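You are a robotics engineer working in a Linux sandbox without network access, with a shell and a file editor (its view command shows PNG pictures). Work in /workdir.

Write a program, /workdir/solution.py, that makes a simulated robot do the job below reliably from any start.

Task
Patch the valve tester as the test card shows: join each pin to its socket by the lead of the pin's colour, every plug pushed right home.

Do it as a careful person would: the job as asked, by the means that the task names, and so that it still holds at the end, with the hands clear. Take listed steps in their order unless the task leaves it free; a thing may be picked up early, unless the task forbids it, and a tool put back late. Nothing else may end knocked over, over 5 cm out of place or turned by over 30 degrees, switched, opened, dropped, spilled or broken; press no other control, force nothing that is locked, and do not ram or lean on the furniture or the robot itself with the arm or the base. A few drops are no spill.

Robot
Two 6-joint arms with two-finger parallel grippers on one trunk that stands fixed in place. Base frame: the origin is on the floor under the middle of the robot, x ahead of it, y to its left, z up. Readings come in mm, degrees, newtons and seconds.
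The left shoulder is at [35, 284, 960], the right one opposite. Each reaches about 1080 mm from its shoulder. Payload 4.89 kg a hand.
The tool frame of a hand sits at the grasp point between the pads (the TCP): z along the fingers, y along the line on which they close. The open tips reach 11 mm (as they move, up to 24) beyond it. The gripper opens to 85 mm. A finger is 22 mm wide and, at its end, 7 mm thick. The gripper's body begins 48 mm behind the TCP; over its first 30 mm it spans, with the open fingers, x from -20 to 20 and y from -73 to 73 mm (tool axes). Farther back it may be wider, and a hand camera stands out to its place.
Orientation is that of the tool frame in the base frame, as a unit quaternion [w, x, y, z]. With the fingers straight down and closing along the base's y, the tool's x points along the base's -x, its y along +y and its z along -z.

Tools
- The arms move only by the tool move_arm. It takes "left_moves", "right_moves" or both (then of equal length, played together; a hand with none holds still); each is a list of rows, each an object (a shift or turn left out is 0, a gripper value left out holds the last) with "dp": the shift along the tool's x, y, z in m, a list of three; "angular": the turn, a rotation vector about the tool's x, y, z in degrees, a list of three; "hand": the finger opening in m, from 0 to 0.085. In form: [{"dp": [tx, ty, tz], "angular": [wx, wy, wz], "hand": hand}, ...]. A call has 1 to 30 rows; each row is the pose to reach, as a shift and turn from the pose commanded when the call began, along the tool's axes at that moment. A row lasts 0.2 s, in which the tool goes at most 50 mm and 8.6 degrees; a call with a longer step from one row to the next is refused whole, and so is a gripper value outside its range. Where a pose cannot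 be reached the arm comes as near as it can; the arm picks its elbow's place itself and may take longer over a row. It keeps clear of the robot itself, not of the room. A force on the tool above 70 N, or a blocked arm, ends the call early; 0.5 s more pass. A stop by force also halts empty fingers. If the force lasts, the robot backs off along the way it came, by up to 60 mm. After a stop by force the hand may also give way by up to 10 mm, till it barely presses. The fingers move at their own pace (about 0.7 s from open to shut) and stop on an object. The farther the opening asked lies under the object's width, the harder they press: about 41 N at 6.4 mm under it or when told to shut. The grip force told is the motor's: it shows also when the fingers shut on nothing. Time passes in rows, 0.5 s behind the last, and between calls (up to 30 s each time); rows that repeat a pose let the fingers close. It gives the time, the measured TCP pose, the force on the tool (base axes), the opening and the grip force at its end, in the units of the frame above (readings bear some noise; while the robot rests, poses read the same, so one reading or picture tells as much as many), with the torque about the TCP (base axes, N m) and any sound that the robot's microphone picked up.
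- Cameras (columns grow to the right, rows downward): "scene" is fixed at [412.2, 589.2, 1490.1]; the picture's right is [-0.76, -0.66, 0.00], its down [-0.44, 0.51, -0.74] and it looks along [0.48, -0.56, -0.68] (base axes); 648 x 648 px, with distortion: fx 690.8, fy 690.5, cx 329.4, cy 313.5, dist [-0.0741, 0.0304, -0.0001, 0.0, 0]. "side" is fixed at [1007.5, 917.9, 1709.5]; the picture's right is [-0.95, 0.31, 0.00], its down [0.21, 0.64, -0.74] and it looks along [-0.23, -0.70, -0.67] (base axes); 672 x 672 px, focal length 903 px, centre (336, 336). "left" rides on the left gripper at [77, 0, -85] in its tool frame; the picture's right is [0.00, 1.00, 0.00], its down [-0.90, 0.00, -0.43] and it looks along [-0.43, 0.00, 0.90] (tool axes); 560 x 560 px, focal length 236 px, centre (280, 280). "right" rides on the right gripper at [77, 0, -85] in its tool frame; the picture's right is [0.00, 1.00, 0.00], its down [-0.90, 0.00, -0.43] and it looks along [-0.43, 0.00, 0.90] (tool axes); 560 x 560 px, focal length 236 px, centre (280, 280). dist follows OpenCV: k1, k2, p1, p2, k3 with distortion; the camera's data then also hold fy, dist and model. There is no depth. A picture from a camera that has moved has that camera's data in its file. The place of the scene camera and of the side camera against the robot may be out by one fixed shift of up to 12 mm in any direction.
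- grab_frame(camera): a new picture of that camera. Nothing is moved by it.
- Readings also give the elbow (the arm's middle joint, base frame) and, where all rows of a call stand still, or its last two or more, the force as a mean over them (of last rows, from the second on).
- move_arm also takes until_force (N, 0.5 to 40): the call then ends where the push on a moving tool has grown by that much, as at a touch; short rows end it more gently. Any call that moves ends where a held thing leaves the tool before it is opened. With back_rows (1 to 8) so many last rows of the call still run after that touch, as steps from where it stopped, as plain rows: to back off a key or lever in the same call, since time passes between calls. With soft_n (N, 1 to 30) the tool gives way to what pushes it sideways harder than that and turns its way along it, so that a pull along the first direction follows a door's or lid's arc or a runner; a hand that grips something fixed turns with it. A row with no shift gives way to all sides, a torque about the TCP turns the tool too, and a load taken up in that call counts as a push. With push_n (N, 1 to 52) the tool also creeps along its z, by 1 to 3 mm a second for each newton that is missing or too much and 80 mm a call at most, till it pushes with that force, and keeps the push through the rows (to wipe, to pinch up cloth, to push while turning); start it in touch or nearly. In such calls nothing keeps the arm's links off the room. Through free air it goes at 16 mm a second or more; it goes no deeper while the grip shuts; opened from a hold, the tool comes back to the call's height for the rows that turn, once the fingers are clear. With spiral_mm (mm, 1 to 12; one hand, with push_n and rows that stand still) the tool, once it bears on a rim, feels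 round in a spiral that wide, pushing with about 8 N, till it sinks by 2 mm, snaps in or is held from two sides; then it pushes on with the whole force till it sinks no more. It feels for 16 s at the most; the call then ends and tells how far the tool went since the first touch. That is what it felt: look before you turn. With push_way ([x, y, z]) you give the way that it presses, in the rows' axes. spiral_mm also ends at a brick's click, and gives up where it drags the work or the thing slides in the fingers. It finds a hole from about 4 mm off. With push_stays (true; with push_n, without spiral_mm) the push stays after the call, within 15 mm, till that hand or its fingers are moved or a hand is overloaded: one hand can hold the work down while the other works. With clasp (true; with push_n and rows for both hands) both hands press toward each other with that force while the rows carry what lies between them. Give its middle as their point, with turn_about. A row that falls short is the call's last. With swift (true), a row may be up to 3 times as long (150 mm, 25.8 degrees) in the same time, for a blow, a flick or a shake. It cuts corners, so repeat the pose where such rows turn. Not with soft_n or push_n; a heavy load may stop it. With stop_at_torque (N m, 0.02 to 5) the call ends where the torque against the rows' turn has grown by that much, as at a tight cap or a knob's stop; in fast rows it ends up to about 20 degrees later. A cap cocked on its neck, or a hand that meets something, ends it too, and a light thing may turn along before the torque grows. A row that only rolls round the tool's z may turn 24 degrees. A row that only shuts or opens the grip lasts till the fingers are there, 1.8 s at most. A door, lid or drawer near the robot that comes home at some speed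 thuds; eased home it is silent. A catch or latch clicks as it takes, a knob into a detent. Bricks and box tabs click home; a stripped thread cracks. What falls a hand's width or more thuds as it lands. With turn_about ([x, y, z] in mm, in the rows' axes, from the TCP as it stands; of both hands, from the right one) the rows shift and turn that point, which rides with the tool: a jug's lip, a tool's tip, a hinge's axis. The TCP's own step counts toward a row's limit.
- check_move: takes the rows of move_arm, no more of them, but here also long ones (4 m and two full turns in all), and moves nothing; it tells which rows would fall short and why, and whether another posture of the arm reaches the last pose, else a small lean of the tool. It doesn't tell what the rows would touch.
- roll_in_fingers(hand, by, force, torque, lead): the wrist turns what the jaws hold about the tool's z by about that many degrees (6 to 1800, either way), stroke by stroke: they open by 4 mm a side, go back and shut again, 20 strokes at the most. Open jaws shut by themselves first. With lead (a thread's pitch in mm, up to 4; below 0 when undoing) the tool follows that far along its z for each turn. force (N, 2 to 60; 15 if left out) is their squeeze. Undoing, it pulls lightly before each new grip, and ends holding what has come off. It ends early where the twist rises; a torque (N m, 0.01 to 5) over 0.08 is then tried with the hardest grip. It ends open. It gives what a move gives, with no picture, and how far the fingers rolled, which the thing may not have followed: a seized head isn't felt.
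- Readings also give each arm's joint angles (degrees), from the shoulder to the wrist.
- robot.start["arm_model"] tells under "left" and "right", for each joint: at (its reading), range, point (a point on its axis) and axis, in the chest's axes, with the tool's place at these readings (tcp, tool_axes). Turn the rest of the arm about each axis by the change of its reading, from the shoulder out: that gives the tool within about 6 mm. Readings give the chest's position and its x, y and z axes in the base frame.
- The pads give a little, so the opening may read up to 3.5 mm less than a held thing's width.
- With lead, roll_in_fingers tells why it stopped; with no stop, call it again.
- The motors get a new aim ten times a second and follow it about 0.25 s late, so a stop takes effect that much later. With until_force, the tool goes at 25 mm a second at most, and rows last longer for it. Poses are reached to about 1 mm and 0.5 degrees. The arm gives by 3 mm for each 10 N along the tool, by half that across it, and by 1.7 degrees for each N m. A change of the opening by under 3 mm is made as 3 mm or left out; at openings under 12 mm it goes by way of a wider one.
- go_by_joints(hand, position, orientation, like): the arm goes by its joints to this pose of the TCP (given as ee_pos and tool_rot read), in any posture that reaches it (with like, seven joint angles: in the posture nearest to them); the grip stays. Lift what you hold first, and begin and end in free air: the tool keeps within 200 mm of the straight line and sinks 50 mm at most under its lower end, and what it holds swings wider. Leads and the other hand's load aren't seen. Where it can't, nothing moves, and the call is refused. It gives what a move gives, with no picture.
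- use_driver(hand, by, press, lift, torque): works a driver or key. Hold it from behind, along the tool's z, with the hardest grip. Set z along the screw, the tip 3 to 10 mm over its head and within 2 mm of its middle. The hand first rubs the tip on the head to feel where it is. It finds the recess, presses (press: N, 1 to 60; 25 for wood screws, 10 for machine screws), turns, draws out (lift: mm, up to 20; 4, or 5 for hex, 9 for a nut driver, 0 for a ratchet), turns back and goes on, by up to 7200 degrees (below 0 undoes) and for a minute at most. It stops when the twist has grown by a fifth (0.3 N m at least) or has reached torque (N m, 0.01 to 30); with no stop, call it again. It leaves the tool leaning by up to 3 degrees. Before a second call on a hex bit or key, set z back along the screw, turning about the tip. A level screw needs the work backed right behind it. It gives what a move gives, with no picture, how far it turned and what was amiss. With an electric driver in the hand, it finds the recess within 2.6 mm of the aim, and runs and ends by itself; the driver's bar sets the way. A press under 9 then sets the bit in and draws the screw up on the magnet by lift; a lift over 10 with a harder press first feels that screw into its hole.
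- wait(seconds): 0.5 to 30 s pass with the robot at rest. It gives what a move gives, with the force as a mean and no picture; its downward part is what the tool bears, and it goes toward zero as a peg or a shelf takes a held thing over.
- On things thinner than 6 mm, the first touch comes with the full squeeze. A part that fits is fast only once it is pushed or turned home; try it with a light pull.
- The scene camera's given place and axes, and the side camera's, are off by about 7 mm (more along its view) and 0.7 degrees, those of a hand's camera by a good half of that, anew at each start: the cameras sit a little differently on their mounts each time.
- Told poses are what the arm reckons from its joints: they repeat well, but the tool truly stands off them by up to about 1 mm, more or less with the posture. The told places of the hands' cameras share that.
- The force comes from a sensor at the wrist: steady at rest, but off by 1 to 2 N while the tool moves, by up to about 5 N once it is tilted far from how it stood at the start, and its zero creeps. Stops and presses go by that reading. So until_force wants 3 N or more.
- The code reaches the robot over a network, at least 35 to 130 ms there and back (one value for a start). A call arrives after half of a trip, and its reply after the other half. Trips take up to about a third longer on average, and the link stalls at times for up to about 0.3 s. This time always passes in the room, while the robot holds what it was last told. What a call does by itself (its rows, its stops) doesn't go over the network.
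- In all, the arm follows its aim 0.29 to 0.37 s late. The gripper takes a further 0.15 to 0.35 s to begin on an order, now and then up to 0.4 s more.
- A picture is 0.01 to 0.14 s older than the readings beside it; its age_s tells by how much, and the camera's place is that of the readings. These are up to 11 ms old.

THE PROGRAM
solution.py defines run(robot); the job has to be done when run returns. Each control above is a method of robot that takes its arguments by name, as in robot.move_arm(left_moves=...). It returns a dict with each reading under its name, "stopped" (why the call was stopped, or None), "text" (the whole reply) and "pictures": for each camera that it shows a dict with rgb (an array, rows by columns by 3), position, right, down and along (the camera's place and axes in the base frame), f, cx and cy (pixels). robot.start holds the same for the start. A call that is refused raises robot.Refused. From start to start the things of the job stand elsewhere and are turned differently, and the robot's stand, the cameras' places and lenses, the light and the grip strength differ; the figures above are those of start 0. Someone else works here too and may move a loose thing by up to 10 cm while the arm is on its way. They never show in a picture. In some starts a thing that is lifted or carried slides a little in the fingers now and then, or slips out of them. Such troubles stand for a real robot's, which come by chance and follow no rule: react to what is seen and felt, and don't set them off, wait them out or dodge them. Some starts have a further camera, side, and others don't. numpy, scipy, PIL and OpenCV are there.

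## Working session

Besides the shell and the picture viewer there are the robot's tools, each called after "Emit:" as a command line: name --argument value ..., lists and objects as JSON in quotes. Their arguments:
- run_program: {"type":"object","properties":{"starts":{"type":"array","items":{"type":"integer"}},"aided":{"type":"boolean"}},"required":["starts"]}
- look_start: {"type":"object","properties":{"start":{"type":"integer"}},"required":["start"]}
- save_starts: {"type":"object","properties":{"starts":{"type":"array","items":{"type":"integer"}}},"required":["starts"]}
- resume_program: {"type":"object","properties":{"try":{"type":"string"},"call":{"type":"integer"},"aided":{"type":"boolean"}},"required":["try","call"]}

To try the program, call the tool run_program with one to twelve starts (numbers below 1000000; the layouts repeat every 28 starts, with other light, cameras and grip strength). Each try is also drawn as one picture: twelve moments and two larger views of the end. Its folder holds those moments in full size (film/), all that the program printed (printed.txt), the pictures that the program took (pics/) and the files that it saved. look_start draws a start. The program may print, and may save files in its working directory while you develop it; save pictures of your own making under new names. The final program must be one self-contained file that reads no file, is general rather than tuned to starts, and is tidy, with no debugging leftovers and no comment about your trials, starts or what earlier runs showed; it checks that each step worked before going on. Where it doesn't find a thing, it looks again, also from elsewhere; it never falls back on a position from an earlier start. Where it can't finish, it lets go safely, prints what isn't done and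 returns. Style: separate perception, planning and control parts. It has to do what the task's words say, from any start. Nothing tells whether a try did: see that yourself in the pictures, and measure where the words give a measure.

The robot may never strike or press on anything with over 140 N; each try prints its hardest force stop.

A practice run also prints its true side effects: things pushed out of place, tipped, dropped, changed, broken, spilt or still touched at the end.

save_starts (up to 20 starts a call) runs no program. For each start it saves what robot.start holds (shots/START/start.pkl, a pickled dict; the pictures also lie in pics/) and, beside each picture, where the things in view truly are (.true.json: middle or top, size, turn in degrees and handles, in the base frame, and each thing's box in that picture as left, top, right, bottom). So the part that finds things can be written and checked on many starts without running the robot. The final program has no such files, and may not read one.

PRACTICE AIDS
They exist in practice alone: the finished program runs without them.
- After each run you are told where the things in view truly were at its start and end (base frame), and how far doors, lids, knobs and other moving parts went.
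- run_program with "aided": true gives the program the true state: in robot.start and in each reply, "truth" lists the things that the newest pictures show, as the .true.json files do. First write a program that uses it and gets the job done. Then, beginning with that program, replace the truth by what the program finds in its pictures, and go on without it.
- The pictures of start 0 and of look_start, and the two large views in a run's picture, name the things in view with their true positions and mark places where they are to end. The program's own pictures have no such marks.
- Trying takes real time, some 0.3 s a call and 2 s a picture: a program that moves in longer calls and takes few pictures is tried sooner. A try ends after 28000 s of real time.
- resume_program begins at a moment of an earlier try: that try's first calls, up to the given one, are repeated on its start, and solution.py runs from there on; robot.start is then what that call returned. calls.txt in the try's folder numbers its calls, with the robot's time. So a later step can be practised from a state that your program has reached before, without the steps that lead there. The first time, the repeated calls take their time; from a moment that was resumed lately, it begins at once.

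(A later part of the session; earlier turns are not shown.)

```bash
cd /workdir && cat src/55_plan.py src/70_control.py
```

```text
OPEN_WIDE, OPEN_TO_PICK, OPEN_TO_TAKE, OPEN_AT_PANEL, SHUT = 85.0, 26.0, 45.0, 23.0, 0.0

# The side from which each hand comes to a hanging plug, and those from which it looks first.
TAKING_SIDE = {"left": 158.0, "right": 245.0}
WATCHING_SIDES = {"left": (210.0, 155.0), "right": (175.0, 230.0)}

# A plug is carried HIGH over the wiring, comes down a GATE outside its row and goes in LOW.
# So it pushes the other leads aside, and never dives through one of their loops.
HIGH, LOW, GATE = 165.0, 16.0, 40.0
LEAST_MARGIN = 4.0

# Where a pin is tried round its socket's middle: toward the wrist and aside, in mm.
DABS = np.array([(0, 0), (1.8, 0), (-1.8, 0), (3.6, 0), (-3.6, 0), (0.9, 1.4), (-0.9, -1.4),
                 (0.9, -1.4), (-0.9, 1.4), (5.4, 0), (-5.4, 0)])


def slanted_grip(slant):
    """A plug slanted in the pads, its barrel 6 mm proud of the fingertips."""
    axis = turn(EY, slant) @ UP
    return Plug(UP * 12.0 + axis * PINCH, axis)


BEST_GRIP = slanted_grip(39.0)


def is_fit_to_plug(grip):
    """Whether a plug is held firmly, and so that the fingers let it go right home."""
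    corner = np.array([FINGER_HALF_WIDTH, 0, FINGER_TIP])
    proud = (grip.at(PIN_END) - corner) @ grip.axis
    return 1.5 < proud < 13 and 24 < grip.slant < 56 and grip.distance(UP * 12.0) < 8


def placing(grip, tip, axis, side):
    """The pose that puts a held plug at tip, along axis, with the wrist leaning toward side."""
    axes = frame(axis, side) @ frame(grip.axis, EX).T
    return Pose(tip - axes @ grip.tip, axes)


def plugging(tester, grip, mark, azimuth, height, out=0.0):
    """The pose with the pin's tip this high over a socket and so far outside its row.

    azimuth turns the hand's lean leftward from the front.
    """
    tip = tester.socket(*mark) + tester.normal * height + tester.uphill * (out if mark[0] else -out)
    return placing(grip, tip, -tester.normal, turn(tester.normal, -azimuth) @ -tester.uphill)


def backed(pose, distance):
    return shifted(pose, -pose.R[:, 2] * distance)


def looking(target, distance, lean, side, roll):
    """A pose from which the hand's camera sees target clear of the fingers."""
    axes = leaning(lean, heading(side), roll)
    return Pose(target - axes @ (unit([-0.3, 0, 0.95]) * distance + [77, 0, -85]), axes)


def resting(hand):
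    return Pose(np.array([540.0, SIDE[hand] * 370, 1020.0]), leaning(10, -EX))


def hanging_place(held):
    """Where the other plug's middle hangs when this plug is held in the air."""
    rise = -held.axis[2]
    return (held.at(PLUG_END) - across(held.axis, UP) * (45 + 50 * rise)
            - UP * (235 - 30 * rise - 30 * rise ** 2))


def patching_order(targets, covered):
    """An order of the leads that fills the upper row outward, and takes top leads first.

    targets gives each colour's column; covered holds pairs (lower lead, upper lead).
    """
    colours = sorted(targets, key=targets.get)
    orders = []
    for ways in product((False, True), repeat=len(colours) - 1):
        low = high = ways.count(False)
        order = [colours[low]]
        for way in ways:
            low, high = low - (not way), high + way
            order.append(colours[high if way else low])
        orders.append(order)

    def cost(order):
        early = sum(order.index(lower) < order.index(upper) for lower, upper in covered)
        crossed = sum(min(PIN_ROW.index(a), targets[a]) < targets[b] < max(PIN_ROW.index(a), targets[a])
                      for i, a in enumerate(order) for b in order[i + 1:])
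        return 10 * early + crossed + 0.1 * abs(targets[order[0]] - 4)

    return min(orders, key=cost)


class Planner:
    """Chooses poses and ways that the arms can reach and that keep clear of the room."""

    def __init__(self, start):
        chest = Pose(np.array(start["chest position"], float), np.array(start["chest axes"]).T)
        self.models = {hand: ArmModel(start["arm_model"][hand], chest) for hand in HANDS}
        self.tester, self.card, self.front, self.wall = None, None, 0.0, -560.0
        self.patched = []

    # --- clearance

    def distance(self, points):
        """How far points lie from the bench, the wall, the tester and the card."""
        gaps = [points[:, 1] - self.wall]
        if self.tester:
            local = self.tester.local(points)
            gaps += [points[:, 2] - self.tester.bench, self.tester.distance(points),
                     box_distance(local, (100, -150, 0), (160, 150, 55)),
                     box_distance(local, (110, -20, 0), (150, 20, 90))]
        if self.card:
            gaps.append(self.card.distance(points))
        return np.min(gaps, axis=0)

    def margin(self, poses, openings, hanging=None):
        """The least gap between the arms, or a hanging lead, and all else; pads aside.

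        It is below 0 for poses that the arms cannot take.
        """
        bodies, gaps = [], []
        for hand, pose in poses.items():
            model = self.models[hand]
            joints = model.solve(pose)
            if joints is None:
                return -999.0
            body = np.vstack([hand_balls(pose, openings[hand]), model.balls(joints)])
            bodies.append(body)
            gaps.append(np.min(self.distance(body[4:, :3]) - body[4:, 3]))
            if model.strain(joints):
                gaps.append(-2 * model.strain(joints))
        if len(bodies) == 2:
            gaps.append(balls_gap(*bodies) - 10)
        if hanging:
            hand, grip = hanging
            gaps.append(self.hanging_margin(grip.in_base(poses[hand])))
        return float(min(gaps))

    def hanging_margin(self, held):
        """How clear of the room a lead hangs from this plug, and how well over the bench."""
        line = hanging_place(held) + UP * np.array([[-BARREL_MIDDLE], [30], [90]])
        return min(self.distance(line).min() - 15, self.wiring_distance(line).min() + 20,
                   line[0, 0] - self.front - 10)

    def wiring_distance(self, points):
        """How far points lie from the space that the patched leads take up."""
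        if not self.patched:
            return np.full(len(points), 999.0)
        panel = (points - self.tester.origin) @ np.column_stack(
            [self.tester.row, self.tester.uphill, self.tester.normal])
        return box_distance(panel, (-165, -35, 0), (165, ROW_GAP + 25, 145))

    def is_free(self, hand, pose):
        """Whether an open hand can stand there, clear of the room and of the wiring."""
        return self.way_margin({hand: pose}, [{hand: pose}], {hand: OPEN_WIDE}) > 10

    def way_margin(self, now, stages, openings, hanging=None):
        least = 999.0
        for stage in stages:
            goals = {**now, **stage}
            steps = max(max(np.divide(gap(now[hand], goals[hand]), (30, 10))) for hand in now)
            shares = np.linspace(0, 1, int(steps) + 2)[1:]
            ways = {hand: blend(now[hand], goals[hand], shares) for hand in now}
            for i in range(len(shares)):
                poses = {hand: way[i] for hand, way in ways.items()}
                least = min(least, self.margin(poses, openings, hanging))
                for hand in stage:
                    balls = hand_balls(poses[hand], openings[hand])
                    least = min(least, np.min(self.wiring_distance(balls[:, :3]) - balls[:, 3]) + 25)
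            now = goals
        return least

    def route(self, now, goals, openings, hanging=None):
        """Stages that bring the hands from now to their goals, round what is in the way."""
        ways = [[goals]]
        if hanging:
            ways.append(self.along_front(now, goals, *hanging) + [goals])
        for back, rise in ((0, 70), (70, 30), (60, 150), (160, 60), (150, 220), (260, 160)):
            shift = UP * rise - EX * back
            first, second = ({hand: shifted(poses[hand], shift) for hand in goals}
                             for poses in (now, goals))
            ways += [[second, goals], [first, goals], [first, second, goals]]
        return self.freest(now, ways, openings, 20.0, hanging)

    def freest(self, now, ways, openings, wanted, hanging=None):
        """The first of the ways that has the wanted margin, or else the one with the most.

        No way is asked to be freer than the place where it begins or ends.
        """
        start, end = (self.way_margin(poses, [poses], openings, hanging) - 2
                      for poses in (now, {**now, **ways[0][-1]}))
        margins = []
        for way in ways:
            margins.append(self.way_margin(now, way, openings, hanging))
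            if margins[-1] >= min(wanted, start, max(end, 0)) > -500:
                return way
        if max(margins) < min(-5, max(start, -60)):
            raise Setback("there is no free way for the arms")
        return ways[int(np.argmax(margins))]

    def along_front(self, now, goals, hand, grip):
        """Stages that carry a hanging lead along the strip of bench in front of the tester."""
        start, end = (hanging_place(grip.in_base(poses[hand])) for poses in (now, goals))
        shares = np.linspace(0, 1, 5)
        stages = []
        for share, pose in zip(shares, blend(now[hand], goals[hand], shares)):
            place = start + share * (end - start)
            edge = self.tester.origin + self.tester.row * np.clip(self.tester.local(place)[1], -200, 200)
            place[0] = min(place[0], max(self.front + 45, (self.front + edge[0]) / 2 - 30))
            stages.append({hand: shifted(pose, place - hanging_place(grip.in_base(pose)))})
        return stages

    def swing(self, now, grips, goals):
        """Stages that bring two hands with one lead between them round each other to their goals."""
        turns = {hand: blend(now[hand], goals[hand], (0.25, 0.5, 0.75)) for hand in HANDS}
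        stages = []
        for left, right in zip(turns["left"], turns["right"]):
            span = (grips["left"].in_base(left).at(PLUG_END) - grips["right"].in_base(right).at(PLUG_END))
            wanted = np.sqrt(max(165 ** 2 - span[0] ** 2 - span[2] ** 2, 0))
            spread = EY * max(0.0, min(wanted, 140) - span[1]) / 2
            stages.append({"left": shifted(left, spread), "right": shifted(right, -spread)})
        ways = []
        for back, rise, ends in product((0, 60), (0, 50, 100), (False, True)):
            way = [now] + stages + [goals] if ends else stages
            ways.append([{hand: shifted(pose, UP * rise - EX * back) for hand, pose in stage.items()}
                         for stage in way] + [goals])
        return self.freest(now, ways, dict.fromkeys(HANDS, 12.0), 8.0)

    # --- picking a plug off the bench

    def search_poses(self, trace):
        """Hands and poses from which they see the bench, part by part, beginning near trace."""
        places = ((-40, 290, 110, 10), (70, 270, 110, 20), (-130, 40, 200, 0), (0, 450, 110, 15),
                  (170, 400, 110, 35), (-110, 230, 70, 0))
        near = self.nearer_hand(trace)
        ways = [(near, Pose(np.array([*trace[:2], self.tester.bench + 160]), leaning(10, -EX)))]
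        for hand in (near, OTHER[near]):
            ways += [(hand, Pose(self.tester.origin + (ahead, aside * SIDE[hand], rise), leaning(lean, -EX)))
                     for ahead, aside, rise, lean in places]
        return [(hand, pose) for hand, pose in ways if self.is_free(hand, pose)]

    def nearer_hand(self, point):
        return "left" if self.tester.local(point)[1] < 0 else "right"

    def picks(self, plug):
        """Ways to grip a lying plug's barrel: (awkwardness, pose)."""
        yaw = np.degrees(np.arctan2(plug.axis[1], plug.axis[0]))
        pads = np.array([(x, y * (OPEN_TO_PICK / 2 + FINGER_THICKNESS), FINGER_TIP)
                         for x in (-FINGER_HALF_WIDTH, FINGER_HALF_WIDTH) for y in (-1, 1)])
        for skew, lean, tilt in product((0, -12, 12, -23, 23, -33, 33), (20, 5, 32, 44, 56, -20, -35),
                                        (0, -7, 7)):
            way = heading(yaw + skew)
            axes = turn(way, tilt) @ leaning(lean, -way, yaw + skew - 180)
            slope = np.tan(np.radians(abs(lean)))
            chord = (min(5 / slope, 2 * FINGER_HALF_WIDTH) - 5 * slope) / 2 * np.sign(lean)
            corner = np.array([-FINGER_HALF_WIDTH * np.sign(lean), 0, FINGER_TIP])
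            place = plug.middle - way * chord - axes @ corner
            place[2] = plug.middle[2] - BARREL_RADIUS + 0.2 - np.min(pads @ axes[2])
            cost = (skew / 16) ** 2 + ((lean - 20) / 30) ** 2 + (tilt / 5) ** 2
            yield cost, Pose(place, axes)

    def pick(self, hands, plugs, clutter):
        """The best (hand, plug, pose, approach) for these plugs; clutter rates a pose."""
        rated = [(cost + clutter(pose), plug, pose) for plug in plugs for cost, pose in self.picks(plug)]
        ways = [(cost + 4 * (hand != self.nearer_hand(plug.middle)), hand, plug, pose)
                for cost, plug, pose in rated for hand in hands]
        best, best_cost = None, 99.0
        for cost, hand, plug, pose in sorted(ways, key=lambda way: way[0]):
            if cost > best_cost:
                break
            pads = hand_balls(pose, OPEN_TO_PICK)[:4]
            if np.min(self.tester.distance(pads[:, :3])) < 9:
                continue
            lifted = shifted(pose, UP * 12)
            for approach in (shifted(pose, UP * 60), backed(shifted(pose, UP * 25), 60)):
                margin = min(self.margin({hand: p}, {hand: OPEN_TO_PICK}) for p in (lifted, approach))
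                total = cost + max(0.0, 30 - margin) / 8
                if margin > 8 and total < best_cost:
                    best, best_cost = (hand, plug, pose, approach), total
        if best is None:
            raise Setback("no plug of the lead can be reached")
        return best

    def lifting(self, now, hand, grip, openings):
        """Stages that raise a gripped lead until it hangs clear of the bench or the wiring."""
        pose = now[hand]
        lowest = hanging_place(grip.in_base(pose)) - UP * BARREL_MIDDLE
        depth, place, _ = self.tester.local(lowest)
        over_tester = abs(place) < TESTER_HALF_WIDTH + 10 and depth > TESTER_FRONT - 10
        rise = self.tester.bench + (210 if over_tester else 45) - lowest[2]
        if rise < 25:
            return []
        ways = [[{hand: shifted(pose, -EX * back * 0.7 + UP * rise * 0.2)},
                 {hand: Pose(pose.p - EX * back + UP * rise, turn(EY, -back / 6) @ pose.R)}]
                for back in (0, 40, 80, 120, 160)]
        return max(ways, key=lambda way: min(self.way_margin(now, way, openings), 8))

    # --- passing a hanging plug from hand to hand

    def station(self):
        """Where a lead is passed on: its hanging plug's middle, over the bench beside the tester."""
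        corner = self.tester.socket(0, 0) - self.tester.row * 31
        return np.array([max(self.front + 105, corner[0] - 60), corner[1] + 150, self.tester.bench + 92])

    def upright_taking(self, hand, middle, veer=0.0):
        """The pose that takes a plug which hangs straight down."""
        return placing(BEST_GRIP, middle - UP * BARREL_MIDDLE, -UP, heading(TAKING_SIDE[hand] + veer))

    def taking(self, hand, plug, grip, holder, veer):
        """The pose that takes a hanging plug in this grip, clear of the holder's pose."""
        upright = self.upright_taking(hand, plug.middle, veer)
        openings = {hand: OPEN_TO_TAKE, OTHER[hand]: 12.0}

        def cost(pose):
            margin = min(self.margin({hand: backed(pose, back), OTHER[hand]: holder}, openings)
                         for back in (0, 50))
            return max(0.0, 15 - margin) + gap(pose, upright)[1] / 10

        pose = min((placing(grip, plug.tip, plug.axis, heading(TAKING_SIDE[hand] + veer + more))
                    for more in (0, -20, 20, -40, 40, -70, 70)), key=cost)
        if cost(pose) > 25:
            raise Setback("the hanging plug cannot be reached")
        return pose

    def watching(self, hand, middle, holder):
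        """Pairs of free poses from which a hand sees a plug that hangs near middle, against the bench."""
        openings = {hand: OPEN_TO_TAKE, OTHER[hand]: 12.0}
        for veer in (0, 20, 40):
            pair = [looking(middle, 220, 37, side, side - 180)
                    for side in np.subtract(WATCHING_SIDES[hand], veer * SIDE[hand])]
            if all(self.margin({hand: pose, OTHER[hand]: holder}, openings) > 15 for pose in pair):
                yield pair

    def holding(self, hand, grip):
        """The pose in which a hand lets its lead hang at the station.

        The cable should leave toward the other hand: it then bends away from that hand's body.
        """
        station, other = self.station(), OTHER[hand]
        take, openings = self.upright_taking(other, station), {hand: 12.0, other: OPEN_TO_TAKE}
        ways = []
        for lean, side, roll in product((12, 25, 38, 50), (-20, 20, 45, 75), (45, 75, 105, 135, 160)):
            axes = leaning(lean, heading(180 - side * SIDE[hand]), -roll * SIDE[hand])
            held = grip.in_base(Pose(np.zeros(3), axes))
            facing = unit(across(-held.axis, UP)) @ heading(TAKING_SIDE[other])
            cost = 8 * max(0.0, -held.axis[2] - 0.7) + lean / 50 + roll / 150 + 2 * (1 - facing)
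            ways.append((cost, Pose(station - hanging_place(held), axes)))
        best, best_cost = None, 99.0
        for cost, pose in sorted(ways, key=lambda way: way[0]):
            if cost > best_cost:
                break
            margin = self.margin({hand: shifted(pose, UP * 15), other: take}, openings)
            pairs = list(self.watching(other, station, pose))
            cost += max(0.0, 35 - margin) / 8 + (3 - len(pairs)) / 2
            if margin > 0 and pairs and cost < best_cost:
                best, best_cost = pose, cost
        if best is None:
            raise Setback("the hands cannot meet")
        return best

    def letting_hang(self, hand, grips):
        """Poses from which this hand lets its plug hang at the station, under the other hand."""
        axes = self.upright_taking(hand, self.station()).R
        middle = self.station() + unit(across(-axes[:, 2], UP)) * 10 + UP * 15
        return {hand: Pose(middle - axes @ grips[hand].middle, axes),
                OTHER[hand]: self.holding(OTHER[hand], grips[OTHER[hand]])}

    # --- plugging in

    def wiring(self):
        """Points on the plugs that stand in the panel, and on the arches of their leads."""
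        plugs, arches, normal = [np.zeros((0, 3))], [np.zeros((0, 3))], self.tester.normal
        angles = np.linspace(0, np.pi, 20)[:, None]
        for marks in self.patched:
            a, b = (self.tester.socket(*mark) for mark in marks)
            plugs += [foot + normal * np.array([[10], [24]]) for foot in (a, b)]
            height = 0.47 * np.sqrt(CABLE_LENGTH ** 2 - 1.2 * np.sum((a - b) ** 2))
            arches.append(a + (b - a) * (1 - np.cos(angles)) / 2
                          + normal * (40 + height * np.sin(angles)))
        return np.vstack(plugs), np.vstack(arches)

    def pair(self, first, grip, mark, azimuth, height, out):
        """Poses with one hand's plug over a socket of the upper row, and the other's waiting near."""
        second, tester = OTHER[first], self.tester
        waiting = plugging(tester, BEST_GRIP, mark, SIDE[second] * 25, 62 + 0.75 * height)
        shift = tester.row * SIDE[first] * 90 + tester.uphill * (out / 2 - 115)
        return {first: plugging(tester, grip, mark, azimuth, height, out), second: shifted(waiting, shift)}

    def entering(self, hand, grip, mark, azimuth):
        """The stages by which a held plug comes to stand over its socket."""
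        if mark[0]:
            return [self.pair(hand, grip, mark, azimuth, *place)
                    for place in ((HIGH, GATE), (LOW, GATE), (LOW, 0))]
        return [{hand: plugging(self.tester, grip, mark, azimuth, *place), OTHER[hand]: resting(OTHER[hand])}
                for place in ((70, GATE + 10), (LOW, GATE), (LOW, 0))]

    def plugging_margin(self, hand, grip, mark, azimuth):
        """The least margin of a hand that pushes a plug home and draws back."""
        home = plugging(self.tester, grip, mark, azimuth, -PIN_END)
        return min(self.margin({hand: pose}, {hand: OPEN_AT_PANEL}) for pose in (home, backed(home, 140)))

    def plugging_way(self, hand, grip, mark):
        """The side from which a hand best comes to a socket: (awkwardness, azimuth)."""
        plugs, arches = self.wiring()
        ways = [(99.0, 0.0)]
        for outward in (-15, 0, 15, 35, 55, 75, 90):
            azimuth = outward * SIDE[hand]
            margin = min(self.plugging_margin(hand, grip, mark, azimuth),
                         *(self.margin(stage, dict.fromkeys(HANDS, 12.0))
                           for stage in self.entering(hand, grip, mark, azimuth)))
            balls = hand_balls(plugging(self.tester, grip, mark, azimuth, -PIN_END), OPEN_AT_PANEL)

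            def depths(points):
                return np.max(balls[:, 3] - np.linalg.norm(points[:, None] - balls[:, :3], axis=2), 1)

            cost = (np.sum(np.maximum(depths(plugs) + 9, 0)) + np.sum(np.maximum(depths(arches) + 10, 0)) / 40
                    + max(0.0, 18 - margin) / 4 + abs(outward - (70 if mark[0] else 10)) / 60)
            if margin > LEAST_MARGIN + 3:
                ways.append((float(cost), azimuth))
        return min(ways)

    def sheddings(self, hand, pose):
        """Ways to draw back fingers on which a lead hangs, each pointing them at a part of the panel."""
        for row, column in ((0.5, 4), (0, 0), (0, 8), (1, 0), (1, 8)):
            toward = unit(self.tester.socket(row, column) + self.tester.normal * 30 - pose.p)
            turning = rotation_vector(turn_between(pose.R[:, 2], toward))
            axes = turn(unit(turning), min(np.linalg.norm(turning) + 10, 30)) @ pose.R
            eased = Pose(pose.p + pose.R[:, 2] * 10, axes)
            way = [{hand: eased}, {hand: shifted(backed(eased, 80), UP * 20)}]
            if min(self.margin(stage, {hand: OPEN_AT_PANEL}) for stage in way) > LEAST_MARGIN:
                yield way
# ========================================================================= control

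class Arms:
    """Moves both arms to poses in the base frame, and takes the hands' pictures."""

    ROWS_A_CALL, ROW_MM, ROW_DEGREES = 30, 45.0, 8.0

    def __init__(self, robot):
        self.robot, self.reading = robot, robot.start
        self.mounts = {hand: np.zeros(6) for hand in HANDS}
        self.palettes = {hand: None for hand in HANDS}

    def pose(self, hand):
        w, x, y, z = self.reading[hand + "_tool_rot"]
        return Pose(np.array(self.reading[hand + "_ee_pos"], float),
                    Rotation.from_quat([x, y, z, w]).as_matrix())

    def poses(self):
        return {hand: self.pose(hand) for hand in HANDS}

    def opening(self, hand):
        return float(self.reading[hand + "_opening"])

    def holds(self, hand):
        """Whether fingers that were shut on a plug's barrel still have it."""
        return self.opening(hand) > 8

    def force(self, hand):
        return np.array(self.reading[hand + "_ft_force"], float)

    def is_blocked(self):
        return "blocked" in (self.reading["stopped"] or "")

    def heard(self, sound):
        return any(line.startswith("heard") and sound in line
                   for line in self.reading["text"].splitlines())

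    def look(self, hand):
        picture = self.robot.grab_frame(camera=hand)["pictures"][hand]
        return View(hand, picture, self.pose(hand), self.opening(hand),
                    self.mounts[hand], self.palettes[hand])

    def wait(self, seconds):
        self.reading = self.robot.wait(seconds=seconds)

    def send(self, paths, openings=None, **options):
        """One call, with a pose for each row. True if nothing stopped it."""
        rows = {}
        for hand, path in paths.items():
            start = self.pose(hand)
            grip = {"hand": openings[hand] / 1000} if hand in (openings or {}) else {}
            rows[hand + "_moves"] = [
                {"dp": np.round(start.R.T @ (pose.p - start.p) / 1000, 6).tolist(),
                 "angular": np.round(rotation_vector(start.R.T @ pose.R), 3).tolist(), **grip}
                for pose in path]
        self.reading = self.robot.move_arm(**rows, **options)
        return not self.reading["stopped"]

    def legs(self, stages, pace):
        """The way through the stages, cut into legs of poses that ease in and out."""
        now = {hand: self.pose(hand) for hand in HANDS if any(hand in stage for stage in stages)}
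        for stage in stages:
            goals = {**now, **stage}
            probes = [blend(now[hand], goals[hand], np.linspace(0, 1, 9)) for hand in now]
            distance, angle = 8 * np.max([gap(a, b) for way in probes for a, b in zip(way, way[1:])], 0)
            rows = max(distance / pace, angle / self.ROW_DEGREES, 0.1)
            parts = int(np.ceil(max(rows / 26, angle / 140)))
            ramp = min(3, int(rows / parts / 2 + 0.75))
            steps = np.arange(1, int(np.ceil(rows / parts)) + ramp + 1)
            speeds = np.minimum(np.minimum(steps, steps[::-1]), ramp + 1)
            for part in range(parts):
                shares = (part + np.cumsum(speeds) / speeds.sum()) / parts
                yield {hand: blend(now[hand], goals[hand], shares) for hand in now}
            now = goals

    def move(self, *stages, pace=ROW_MM, openings=None, **options):
        """Go through stages, each a pose for one or both hands. True if the hands got there."""
        legs = list(self.legs(stages, pace))
        while legs:
            paths = legs.pop(0)
            while legs and all(len(path) + len(legs[0][hand]) <= self.ROWS_A_CALL
                               and max(gap(path[0], pose)[1] for pose in legs[0][hand]) < 150
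                               for hand, path in paths.items()):
                paths = {hand: paths[hand] + leg for hand, leg in legs.pop(0).items()}
            if not self.send(paths, openings, **options):
                return False
            misses = [gap(self.pose(hand), path[-1]) for hand, path in paths.items()]
            if np.any(np.max(misses, axis=0) > (10, 3)):
                return False
        return True

    def grip(self, hand, opening):
        """Drive the fingers to an opening and tell the one that they reach."""
        self.send({hand: [self.pose(hand)]}, {hand: opening})
        return self.opening(hand)

    def feel(self, hand, shift, force):
        """Go slowly by a shift, until the push on the hand has grown by this force."""
        pose, rows = self.pose(hand), min(self.ROWS_A_CALL, int(np.linalg.norm(shift) / 1.6) + 1)
        self.send({hand: [shifted(pose, shift * (row + 1) / rows) for row in range(rows)]},
                  until_force=force)

    def press(self, hand, way, force):
        """Push along a way in the tool's axes until the hand sinks no more."""
        self.send({hand: [self.pose(hand)] * 3}, push_n=force, push_way=way.tolist(), spiral_mm=1)
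```

```bash
cd /workdir && sed -n 120,205p src/80_job.py
```

```text
            found, score = search_tester(view, [before.origin[2]])
            if found:
                found, count = follow_tester(view, found, mark, 5.0)
                tester = found if count >= 4 else tester
            note("searched", found and found.origin - before.origin, score, count)
        if np.linalg.norm(tester.socket(*mark) - before.socket(*mark)) < 4:
            return False
        self.plan.tester = Tester([*tester.origin[:2], before.origin[2]], tester.yaw)
        return True

    # --- lifting a lead

    def plugs_in_view(self, view, colour, middle, reach):
        twin = TWINS.get(colour)
        finds = lying_plugs(view, colour, self.plan.tester, middle, reach)
        if twin in self.levels and colour in self.levels and not self.seated[twin]:
            finds = [find for find in finds if abs(find.level - self.levels[colour])
                     < abs(find.level - self.levels[twin])]
        return [find.plug for find in finds[:2]]

    def search(self, colour):
        """Look over the bench for a lead that is not where it was."""
        for hand, pose in self.plan.search_poses(self.plan.station() if self.trace is None else self.trace):
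            self.rest(OTHER[hand])
            view = self.view_from(hand, pose)
            plugs = self.plugs_in_view(view, colour, view.tool.p, 300)
            if plugs:
                self.leads[colour] = plugs
                self.overviews.append(view)
                return
        raise Setback("the lead is not in sight")

    def aim_at_plug(self, colour):
        """Bring a hand over a plug of a lying lead: (hand, plug, pose, approach, view)."""
        hands, here, bench = HANDS, None, self.plan.tester.bench
        self.trace = self.leads[colour][0].middle
        view = min(self.overviews[::-1], key=lambda view: np.linalg.norm(view.position - self.trace))
        for attempt in range(4):
            def clutter(pose):
                moved = gap(here, pose)[1] / 40 + gap(here, pose)[0] / 100 if attempt else 0
                return 25 * clutter_under(view, pose, bench) + moved

            hand, plug, pose, approach = self.plan.pick(hands, self.leads[colour], clutter)
            note("pick", colour, plug, tilt_and_roll(pose.R), clutter_under(view, pose, bench))
            if attempt == 3 or attempt and np.all(np.less(gap(here, approach), (50, 15))):
                return hand, plug, pose, approach, view
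            self.rest(OTHER[hand])
            view = self.view_from(hand, approach, openings={hand: OPEN_TO_PICK})
            hands, here = [hand], view.tool
            self.leads[colour] = self.plugs_in_view(view, colour, plug.middle, 150)
            if not self.leads[colour]:
                raise Setback("the lead is not where it was")

    def lower(self, hand, pose):
        """Bring the fingertips down to the bench. False if they land on something thick."""
        above = shifted(pose, UP * 16)
        self.go({hand: above}, pace=25)
        self.settle(hand, above)
        self.arms.move({hand: pose}, pace=4, until_force=4)
        return self.arms.pose(hand).p[2] < pose.p[2] + 4.5

    def make_room(self, hand, plug, pose, view):
        """Part a plug from what lies close beside it, by opening the fingers between their leads."""
        spot = plug.at(PLUG_END + 14) + crowded_side(view, plug) * 8.7
        rake = shifted(pose, across(spot - pose.p - pose.R[:, 2] * FINGER_TIP, UP))
        if self.plan.margin({hand: rake}, {hand: 40.0}) > LEAST_MARGIN:
            self.go({hand: shifted(pose, UP * 16)}, pace=15)
            self.arms.grip(hand, SHUT)
            self.lower(hand, rake)
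            self.arms.grip(hand, 40.0)
            peek(self, hand)

    def pick_up(self, colour):
        """Grip one plug of a lying lead and lift it."""
        if not self.leads.get(colour):
            self.search(colour)
        hand, plug, pose, approach, view = self.aim_at_plug(colour)
        self.trail = [{hand: approach}, {hand: shifted(pose, UP * 25)}]
        if not (self.lower(hand, pose) and 9.5 < self.arms.grip(hand, SHUT) < 18):
            peek(self, hand)
            self.arms.grip(hand, max(OPEN_TO_PICK, self.arms.opening(hand) + 6))
            if clutter_under(view, pose, self.plan.tester.bench) > 0.1:
                self.make_room(hand, plug, pose, view)
            raise Setback("the fingers missed the plug")
        self.note_grip(hand, plug)
        self.rough.add(hand)
```

```bash
cd /workdir && cat src/10_camera.py src/20_panel.py src/35_room.py src/50_kin.py
```

```text
# ====================================================================== perception

class View:
    """A hand camera's picture, with the camera's place put right for its mount."""

    def __init__(self, hand, picture, tool, opening, mount, palette):
        self.hand, self.picture, self.tool, self.opening = hand, picture, tool, opening
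        self.rgb = np.asarray(picture["rgb"], np.float32)
        self.f = float(picture["f"])
        self.centre = np.array([picture["cx"], picture["cy"]], float) - 0.5
        told = np.column_stack([picture["right"], picture["down"], picture["along"]])
        self.told = Pose(np.asarray(picture["position"], float), told)
        self.set_mount(mount)
        self.palette, self.matches = palette, {}

    def set_mount(self, mount):
        self.position = self.told.p + self.told.R @ mount[:3]
        self.axes = self.told.R @ cv2.Rodrigues(np.radians(mount[3:]))[0]

    def project(self, points):
        seen = (np.asarray(points, float) - self.position) @ self.axes
        return self.centre + self.f * seen[..., :2] / np.maximum(seen[..., 2:], 1e-3)

    def rays(self, pixels):
        flat = (np.asarray(pixels, float) - self.centre) / self.f
        return unit(np.concatenate([flat, np.ones_like(flat[..., :1])], -1) @ self.axes.T)

    def on_plane(self, pixels, point, normal):
        rays = self.rays(pixels)
        reach = np.dot(point - self.position, normal) / (rays @ normal)
        return self.position + rays * reach[..., None]

    def sample(self, points, image=None):
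        """The image's values where a two-dimensional array of points shows; 0 outside."""
        pixels = np.clip(self.project(points), -99, 9999).astype(np.float32)
        return cv2.remap(self.rgb if image is None else image,
                         pixels[..., 0], pixels[..., 1], cv2.INTER_LINEAR)

    def match(self, colour):
        if colour not in self.matches:
            self.matches[colour] = self.palette.match(self.rgb, colour) * self.clear()
        return self.matches[colour]

    def solid(self):
        """Where the picture shows anything but the bare bench and the hand's own fingers."""
        if None not in self.matches:
            self.matches[None] = self.palette.solid(self.rgb) * self.clear()
        return self.matches[None]

    def clear(self):
        """1 where the picture shows the room, 0 where the hand's own fingers are."""
        mask = np.ones(self.rgb.shape[:2], np.float32)
        half, tip = self.opening / 2, finger_tip(self.opening)
        for side in (-1, 1):
            pad = [(half, tip + 1), (half + 9, tip + 1), (half, tip - 42), (half + 12, tip - 42)]
            link = [(half, tip - 42), (half + 16, tip - 34), (55 + half / 2, -62), (8, -55), (8, -90)]
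            palm = [(0, -47), (22, -47), (45, -70), (0, -90)]
            for outline, width in ((pad, 12), (link, 14), (palm, 18)):
                corners = np.array([(x, side * y, z) for x in (-width, width) for y, z in outline])
                pixels = self.project(self.tool.p + corners @ self.tool.R.T)
                cv2.fillConvexPoly(mask, cv2.convexHull(pixels.astype(np.int32)), 0.0)
        return mask


def level_grid(xs, ys, height):
    x, y = np.meshgrid(xs, ys, indexing="ij")
    return np.stack([x, y, np.full_like(x, height, dtype=float)], -1)


# --- the tester

# The white pin has the panel's own colour, so it is of no use as a mark.
MARKS = [(row, column) for row in (0, 1) for column in range(9) if (row, column) != (0, 8)]


def disc_map(view, xs, ys, height, radius):
    """How much each place of a level plane looks like a disc on the pale panel."""
    pale = view.sample(level_grid(xs, ys, height)).min(axis=2)
    step = xs[1] - xs[0]
    offsets = np.arange(-8, 9) * step
    distance = np.hypot(*np.meshgrid(offsets, offsets))
    inner = (distance < radius - 3).astype(np.float32)
    inside = cv2.filter2D(pale, -1, inner / inner.sum())
    arcs = []
    for angle in np.arange(0, 360, 60):
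        dx, dy = heading(angle)[:2] * (radius + 5) / step
        arcs.append(cv2.warpAffine(cv2.blur(pale, (3, 3)), np.float32([[1, 0, dx], [0, 1, dy]]),
                                   pale.shape[::-1]))
    around = np.sort(arcs, axis=0)[1]
    return np.clip((around - inside) / (around + inside + 40), 0, 0.3)


def search_tester(view, heights):
    """The place where the pattern of sockets fits best, and how well (0 to 1)."""
    step = 2.0
    xs, ys = np.arange(450, 1200, step), np.arange(-600, 600, step)
    rise = ROW_GAP * np.sin(np.radians(SLOPE))
    best, best_score = None, 0.0
    for height in heights:
        maps = [cv2.dilate(disc_map(view, xs, ys, height + rise * row, DISC_RADII[row]),
                           np.ones((3, 3))) for row in (0, 1)]
        for yaw in np.arange(-40, 41, 2.0):
            pattern = Tester(np.zeros(3), yaw)
            total = np.zeros_like(maps[0])
            for row, column in MARKS:
                dx, dy = np.round(pattern.socket(row, column)[:2] / step).astype(int)
                total += np.roll(maps[row], (-dx, -dy), axis=(0, 1))
            total = cv2.blur(total, (3, 3)) / (0.3 * len(MARKS))
            i, j = np.unravel_index(total.argmax(), total.shape)
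            if total[i, j] > best_score:
                best, best_score = Tester([xs[i], ys[j], height], yaw), float(total[i, j])
    return best, best_score


def find_disc(view, tester, mark, reach):
    """The pixel of a socket's middle, from the rim of its disc; None if it is hidden."""
    radius = DISC_RADII[mark[0]]
    angles = np.linspace(0, 2 * np.pi, 36, endpoint=False)
    spokes = np.column_stack([np.cos(angles), np.sin(angles)])
    plane = np.array([tester.row, tester.uphill])
    centre = tester.socket(*mark)
    for span in (reach, 2.0):
        radii = np.arange(radius - span - 1.5, radius + span + 1.6, 0.25)
        colour = view.sample(centre + (spokes @ plane)[:, None] * radii[:, None])
        pale = cv2.GaussianBlur(colour.min(axis=2), (7, 1), 1.5)
        rise = pale[:, 8:] - pale[:, :-8]
        peak = np.clip(rise.argmax(axis=1), 1, rise.shape[1] - 2)
        before, top, after = (rise[np.arange(36), peak + k] for k in (-1, 0, 1))
        fine = np.clip(0.5 * (after - before) / (2 * top - before - after + 1e-6), -1, 1)
        miss = radii[4] + 0.25 * (peak + fine) - radius
        sharp = top > max(12.0, 0.5 * np.percentile(top, 75))
        if sharp.sum() < 20:
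            return None
        model = np.column_stack([spokes, np.ones(36)])
        weight = sharp.astype(float)
        for _ in range(6):
            fit = np.linalg.lstsq(model * weight[:, None], miss * weight, rcond=None)[0]
            left = miss - model @ fit
            weight = sharp / np.sqrt(1 + (left / 0.4) ** 2)
        centre = centre + fit[:2] @ plane
    if (sharp & (np.abs(left) < 0.6)).sum() < 24 or abs(fit[2]) > 0.8:
        return None
    return view.project(centre)


def find_discs(view, tester, reach=3.0):
    found = {mark: find_disc(view, tester, mark, reach) for mark in MARKS}
    return {mark: pixel for mark, pixel in found.items() if pixel is not None}


def disc_errors(view, tester, discs):
    if not discs:
        return np.zeros(0)
    points = np.array([tester.socket(*mark) for mark in discs])
    return (view.project(points) - np.array(list(discs.values()))).ravel()


def follow_tester(view, tester, mark, reach):
    """The tester as a view shows it round one socket, and how many sockets bear that out.

    reach is how far it may lie from where it is thought to be, in mm.
    """
    before = tester
    for span in (reach, 2.0):
        discs = find_discs(view, tester, span)
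        if not discs:
            return tester, 0
        doubts = np.repeat([0.4 + np.linalg.norm(tester.socket(*other) - tester.socket(*mark)) / 50
                            for other in discs], 2)

        def errors(x):
            guess = Tester(before.origin + x[:3], before.yaw + x[3])
            return np.append(disc_errors(view, guess, discs) / doubts, x / (reach, reach, 1, reach / 10))

        x = least_squares(errors, np.zeros(4), loss="soft_l1").x
        tester = Tester(before.origin + x[:3], before.yaw + x[3])
    return tester, len(discs)


def calibrate(views, tester, mounts):
    """Fit the tester's place and the cameras' mounts to views of the sockets."""
    for reach in (5.0, 3.0, 2.0):
        discs = [find_discs(view, tester, reach) for view in views]

        def errors(x):
            guess = Tester(x[:3], x[3])
            for view in views:
                view.set_mount(x[4:10] if view.hand == "left" else x[10:16])
            spread = np.tile([4.0, 4.0, 4.0, 0.4, 0.4, 0.4], 2)
            return np.concatenate([disc_errors(view, guess, seen) / 0.6
                                   for view, seen in zip(views, discs)] + [x[4:] / spread])

        start = np.concatenate([tester.origin, [tester.yaw], mounts["left"], mounts["right"]])
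        x = least_squares(errors, start, loss="soft_l1").x
        misses = errors(x)[:-12] * 0.6
        tester, mounts = Tester(x[:3], x[3]), {"left": x[4:10], "right": x[10:16]}
    counts = [len(seen) for seen in discs]
    return tester, mounts, counts, float(np.sqrt(np.mean(misses ** 2))) if len(misses) else 99.0


# --- the card and the bench

def card_points(places, flat):
    """For each place (x, y, z, yaw) of the card, where the points (across, up) on it lie."""
    yaw, lean = np.radians(places[:, 3:]), np.radians(CARD_LEAN)
    row = np.hstack([np.sin(yaw), -np.cos(yaw), 0 * yaw])[:, None]
    rise = np.cross(UP, row) * np.sin(lean) + UP * np.cos(lean)
    return places[:, None, :3] + row * flat[:, :1] + rise * flat[:, 1:]


def find_card(views, tester):
    """The place of the test card, from its colour bars and its edges, and how well the bars fit."""
    shares, half, ones = np.linspace(0.06, 0.94, 12), CARD_WIDTH / 2, np.ones(12)
    along_bar = np.concatenate([np.linspace(CARD_BAR[0] + 4, CARD_BAR[1] - 4, 8),
                                np.add(CARD_BAR, (-5, 5))])
    bar_weights = np.array([1 / 8] * 8 + [-1 / 4] * 2)
    edges = np.vstack([np.column_stack(edge) for edge in (
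        (half * (2 * shares - 1), 0 * ones, 0 * ones, ones),
        (half * (2 * shares - 1), CARD_HEIGHT * ones, 0 * ones, -ones),
        (-half * ones, CARD_HEIGHT * shares, ones, 0 * ones),
        (half * ones, CARD_HEIGHT * shares, -ones, 0 * ones))])

    def by_bars(places):
        return np.mean([view.sample(card_points(places, np.column_stack(
            [along_bar, np.full(10, CARD_ROWS[PIN_ROW.index(colour)] + off)])), view.match(colour))
            for view in views for colour in ("red", "green", "blue", "purple")
            for off in (-5, 5)], axis=0) @ bar_weights

    def by_edges(places):
        def blueness(view, margin):
            return np.log(view.sample(card_points(places, edges[:, :2] + margin * edges[:, 2:]))[..., 2] + 10)

        return np.mean([np.clip(blueness(view, margin) - blueness(view, -margin), -0.5, 0.5)
                        for view in views for margin in (1.5, 3, 6)], axis=(0, 2))

    x, y = tester.origin[:2]
    places = np.array(list(product(np.arange(x + 150, x + 400, 5), np.arange(y - 250, y + 250, 8),
                                   [tester.bench + CARD_STAND], range(-24, 25, 8))))
    best = places[by_bars(places).argmax()]
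    for spread in ((6, 6, 3, 4), (2, 2, 1.5, 1)):
        best, _ = climb(lambda places: by_bars(places) + by_edges(places), best, spread, 6, 300)
    return Card(best[:3], best[3]), float(by_bars(best[None])[0])


def inked(views, corner, right, up, width, height):
    """The print on a flat field (0 to 1), from the view that shows all of it best; None if none does."""
    x, y = np.meshgrid(np.linspace(0, width, 140), np.linspace(height, 0, int(140 * height / width)))
    grid = corner + x[..., None] * right + y[..., None] * up
    views = [view for view in views if view.sample(grid, view.clear()).min() > 0.99]
    if not views:
        return None
    view = max(views, key=lambda view: cv2.contourArea(
        view.project(grid[[0, 0, -1, -1], [0, -1, -1, 0]]).astype(np.float32)))
    grey = view.sample(grid).mean(axis=2)
    ink = 1 - grey / (cv2.blur(cv2.dilate(grey, np.ones((25, 25))), (25, 25)) + 1)
    ink -= np.percentile(ink, 30)
    ink = np.clip(ink / np.percentile(ink, 98), 0, 1)
    blots = cv2.connectedComponents((ink > 0.45).astype(np.uint8))[1]
    return np.where(np.isin(blots, blots[[0, -1]]) & (blots > 0), 0.2, ink).astype(np.float32)


def trimmed(ink):
    """A print without the blank round it."""
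    rows, columns = np.nonzero(ink > 0.45 * ink.max() - 1e-6)
    return ink[max(rows.min() - 2, 0):rows.max() + 3, max(columns.min() - 2, 0):columns.max() + 3]


def parted(ink, low, high):
    """A print cut in two at its blankest row of pixels between these shares of its height."""
    ink = trimmed(ink)
    filling = cv2.GaussianBlur(ink.mean(axis=1), (1, 0), 0, sigmaY=1.5).ravel()
    first = int(low * len(ink))
    cut = first + filling[first:int(high * len(ink)) + 1].argmin()
    return [trimmed(ink[:cut]), trimmed(ink[cut:])] if filling[cut] < 0.4 * filling.mean() else [ink]


def word_likeness(a, b):
    """How alike two printed words are (up to 1), whatever their size."""
    width = 20 * a.shape[1] / a.shape[0]
    field = np.pad(cv2.resize(a, (int(width) + 1, 20)), ((5, 5), (12, 12)))
    sizes = product(np.rint(width + np.linspace(-1, 1, 7) * (2 + width / 16)).clip(2), (18, 20, 22))
    field, *trials = (cv2.GaussianBlur(word, (0, 0), 1.2) for word in
                      [field] + [np.pad(cv2.resize(b, (int(x), y)), 1) for x, y in sizes])
    return max(cv2.matchTemplate(field, trial, cv2.TM_CCOEFF_NORMED).max() for trial in trials
               if trial.shape[1] <= field.shape[1])


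def likeness(line, label):
    """How much a line of the card reads like a socket's label, which has a line for each word."""
    words = parted(label, 0.35, 0.65)
    read = [part.T for part in parted(line.T, 0.7, 0.9)] if len(words) == 2 else [trimmed(line)]
    return np.mean([word_likeness(*pair) for pair in zip(read, words)]) if len(read) == len(words) else 0.0


def read_card(card_views, card, panel_views, tester):
    """The column of each colour's socket, by the card's words and the panel's labels.

    None unless all lines fit their labels, and plainly better than with any two swapped.
    """
    lines = [inked(card_views, card.origin + card.row * CARD_TEXT[0] + card.rise * (height - 15),
                   card.row, card.rise, np.ptp(CARD_TEXT), 30) for height in CARD_ROWS]
    corner = tester.uphill * LABEL_TEXT[0] - tester.row * PITCH / 2
    labels = [inked(panel_views, tester.socket(1, column) + corner, tester.row, tester.uphill,
                    PITCH, np.ptp(LABEL_TEXT)) for column in range(9)]
    if any(ink is None for ink in lines + labels):
        return None
    table = np.array([[likeness(line, label) for label in labels] for line in lines])
    columns = linear_sum_assignment(-table)[1]
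    fits = np.diag(table[:, columns])
    swap_losses = fits + fits[:, None] - table[:, columns] - table[:, columns].T + np.eye(9)
    note("read", columns, fits * 100, swap_losses.min(axis=0) * 100)
    return dict(zip(PIN_ROW, columns.tolist())) if fits.min() > 0.65 and swap_losses.min() > 0.05 else None


def bench_ends(views, tester):
    """Where the bare bench ends at its front and at its right, as x and y."""
    step = 4.0
    xs, ys = np.arange(400, 1100, step), np.arange(-1000, 600, step)
    grid = level_grid(xs, ys, tester.bench)
    bare = np.max([view.sample(grid, view.clear() - view.solid())
                   for view in views], axis=0) > 0.5
    return (float(xs[np.argmax(bare.sum(axis=1) * step > 200)]),
            float(ys[np.argmax(bare.sum(axis=0) * step > 100)]))


def covered_leads(view, leads, height):
    """Pairs (lower, upper) of those leads (colour: plugs) that lie across each other."""
    offsets = np.arange(-320, 321.0)
    grid = level_grid(view.tool.p[0] + offsets, view.tool.p[1] + offsets, height + 3)

    def parts(mask, plugs):
        labels = cv2.connectedComponents(mask.astype(np.uint8))[1]
        cells = [np.round(plug.middle - grid[0, 0])[:2].clip(0, 640).astype(int) for plug in plugs]
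        return labels, [labels[i, j] for i, j in cells]

    shown = {colour: view.sample(grid, view.match(colour)) > 0.4 for colour in leads}
    bodies, broken = {}, []
    for colour, plugs in leads.items():
        labels, own = parts(shown[colour], plugs)
        body = np.isin(labels, [label for label in own if label])
        bodies[colour] = cv2.dilate(body.astype(np.uint8), np.ones((5, 5))) > 0
        if len(set(own)) == 2 and all(own):
            broken.append(colour)
    return {(colour, other) for colour in broken for other in leads if other != colour
            and len(set(parts(shown[colour] | bodies[other], leads[colour])[1])) == 1}


# ======================================================================== planning

class ArmModel:
    """One arm's kinematics, from the robot's description of its joints."""

    def __init__(self, model, chest):
        self.used = [i for i, (low, high) in enumerate(model["range"]) if high > low]
        self.home = np.array(model["at"])[self.used]
        self.limits = np.array(model["range"])[self.used].T + [[4, 4, 14, 6, 0, 5],
                                                               [-4, -4, -4, -6, 0, -5]]
        self.limits[:, 4] = 16, 164
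        self.points = chest.p + np.array(model["point"])[self.used] @ chest.R.T
        self.axes = unit(np.array(model["axis"])[self.used]) @ chest.R.T
        tool = np.array(model["tool_axes"]) @ chest.R.T
        self.tool = Pose(chest.p + chest.R @ model["tcp"], frame(tool[2], tool[0]))

    def forward(self, joints):
        """The tool's pose, and a point on each joint with the joint's axis."""
        R, shift = np.eye(3), np.zeros(3)
        points, axes = np.empty((6, 3)), np.empty((6, 3))
        for i, angle in enumerate(joints - self.home):
            points[i], axes[i] = R @ self.points[i] + shift, R @ self.axes[i]
            R = R @ turn(self.axes[i], angle)
            shift = points[i] - R @ self.points[i]
        return Pose(R @ self.tool.p + shift, R @ self.tool.R), points, axes

    def solve(self, pose):
        """Joint angles for a pose, in the arm's posture at the start; None if out of reach."""
        roll = tilt_and_roll(pose.R)[1] - tilt_and_roll(self.tool.R)[1]
        joints = self.home + np.eye(6)[5] * roll * np.sign(self.axes[5, 2])
        for _ in range(16):
            tool, points, axes = self.forward(joints)
            miss = np.concatenate([pose.p - tool.p,
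                                   200 * np.radians(rotation_vector(pose.R @ tool.R.T))])
            if np.linalg.norm(miss) < 0.5:
                return joints
            jacobian = np.vstack([np.cross(axes, tool.p - points).T, 200 * axes.T])
            step = np.degrees(np.linalg.solve(jacobian.T @ jacobian + 25 * np.eye(6),
                                              jacobian.T @ miss))
            joints = joints + step * min(1.0, 25 / (np.abs(step).max() + 1e-9))
        return None

    def strain(self, joints):
        """By how many degrees the joints overstep their limits."""
        return float(np.max([self.limits[0] - joints, joints - self.limits[1], np.zeros(6)]))

    def balls(self, joints):
        """Balls (x, y, z, radius) that cover the forearm and the wrist."""
        tool, points, _ = self.forward(joints)
        elbow, first, second, flange = points[2:6]
        third = flange - tool.R[:, 2] * 100
        centres = [elbow + (first - elbow) * share for share in (0, 0.25, 0.5, 0.75)]
        centres += [first, (first + second) / 2, second, (second + third) / 2, third]
        return np.column_stack([centres, [70, 52, 48, 48, 66, 46, 64, 46, 58]])


def hand_balls(pose, opening):
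    """Balls (x, y, z, radius) that cover a hand and its camera; the first four are the pads."""
    half, tip = opening / 2, finger_tip(opening)
    balls = [(x, side * (half + 3.5), tip - 6, 7) for x in (-6, 6) for side in (-1, 1)]
    for side in (-1, 1):
        balls += [(0, side * (half + 4), tip - 24, 12), (0, side * (half + 7), tip - 46, 17),
                  (0, side * (half / 2 + 30), -52, 24)]
    balls += [(0, 0, -72, 36), (0, 0, -105, 42), (-40, 0, -100, 25), (52, 0, -105, 18),
              (82, 0, -96, 23), (0, 0, -150, 43), (0, 0, -195, 44)]
    balls = np.array(balls, float)
    return np.column_stack([pose.p + balls[:, :3] @ pose.R.T, balls[:, 3]])


def balls_gap(a, b):
    apart = np.linalg.norm(a[:, None, :3] - b[None, :, :3], axis=2)
    return float(np.min(apart - a[:, 3:] - b[:, 3]))
```

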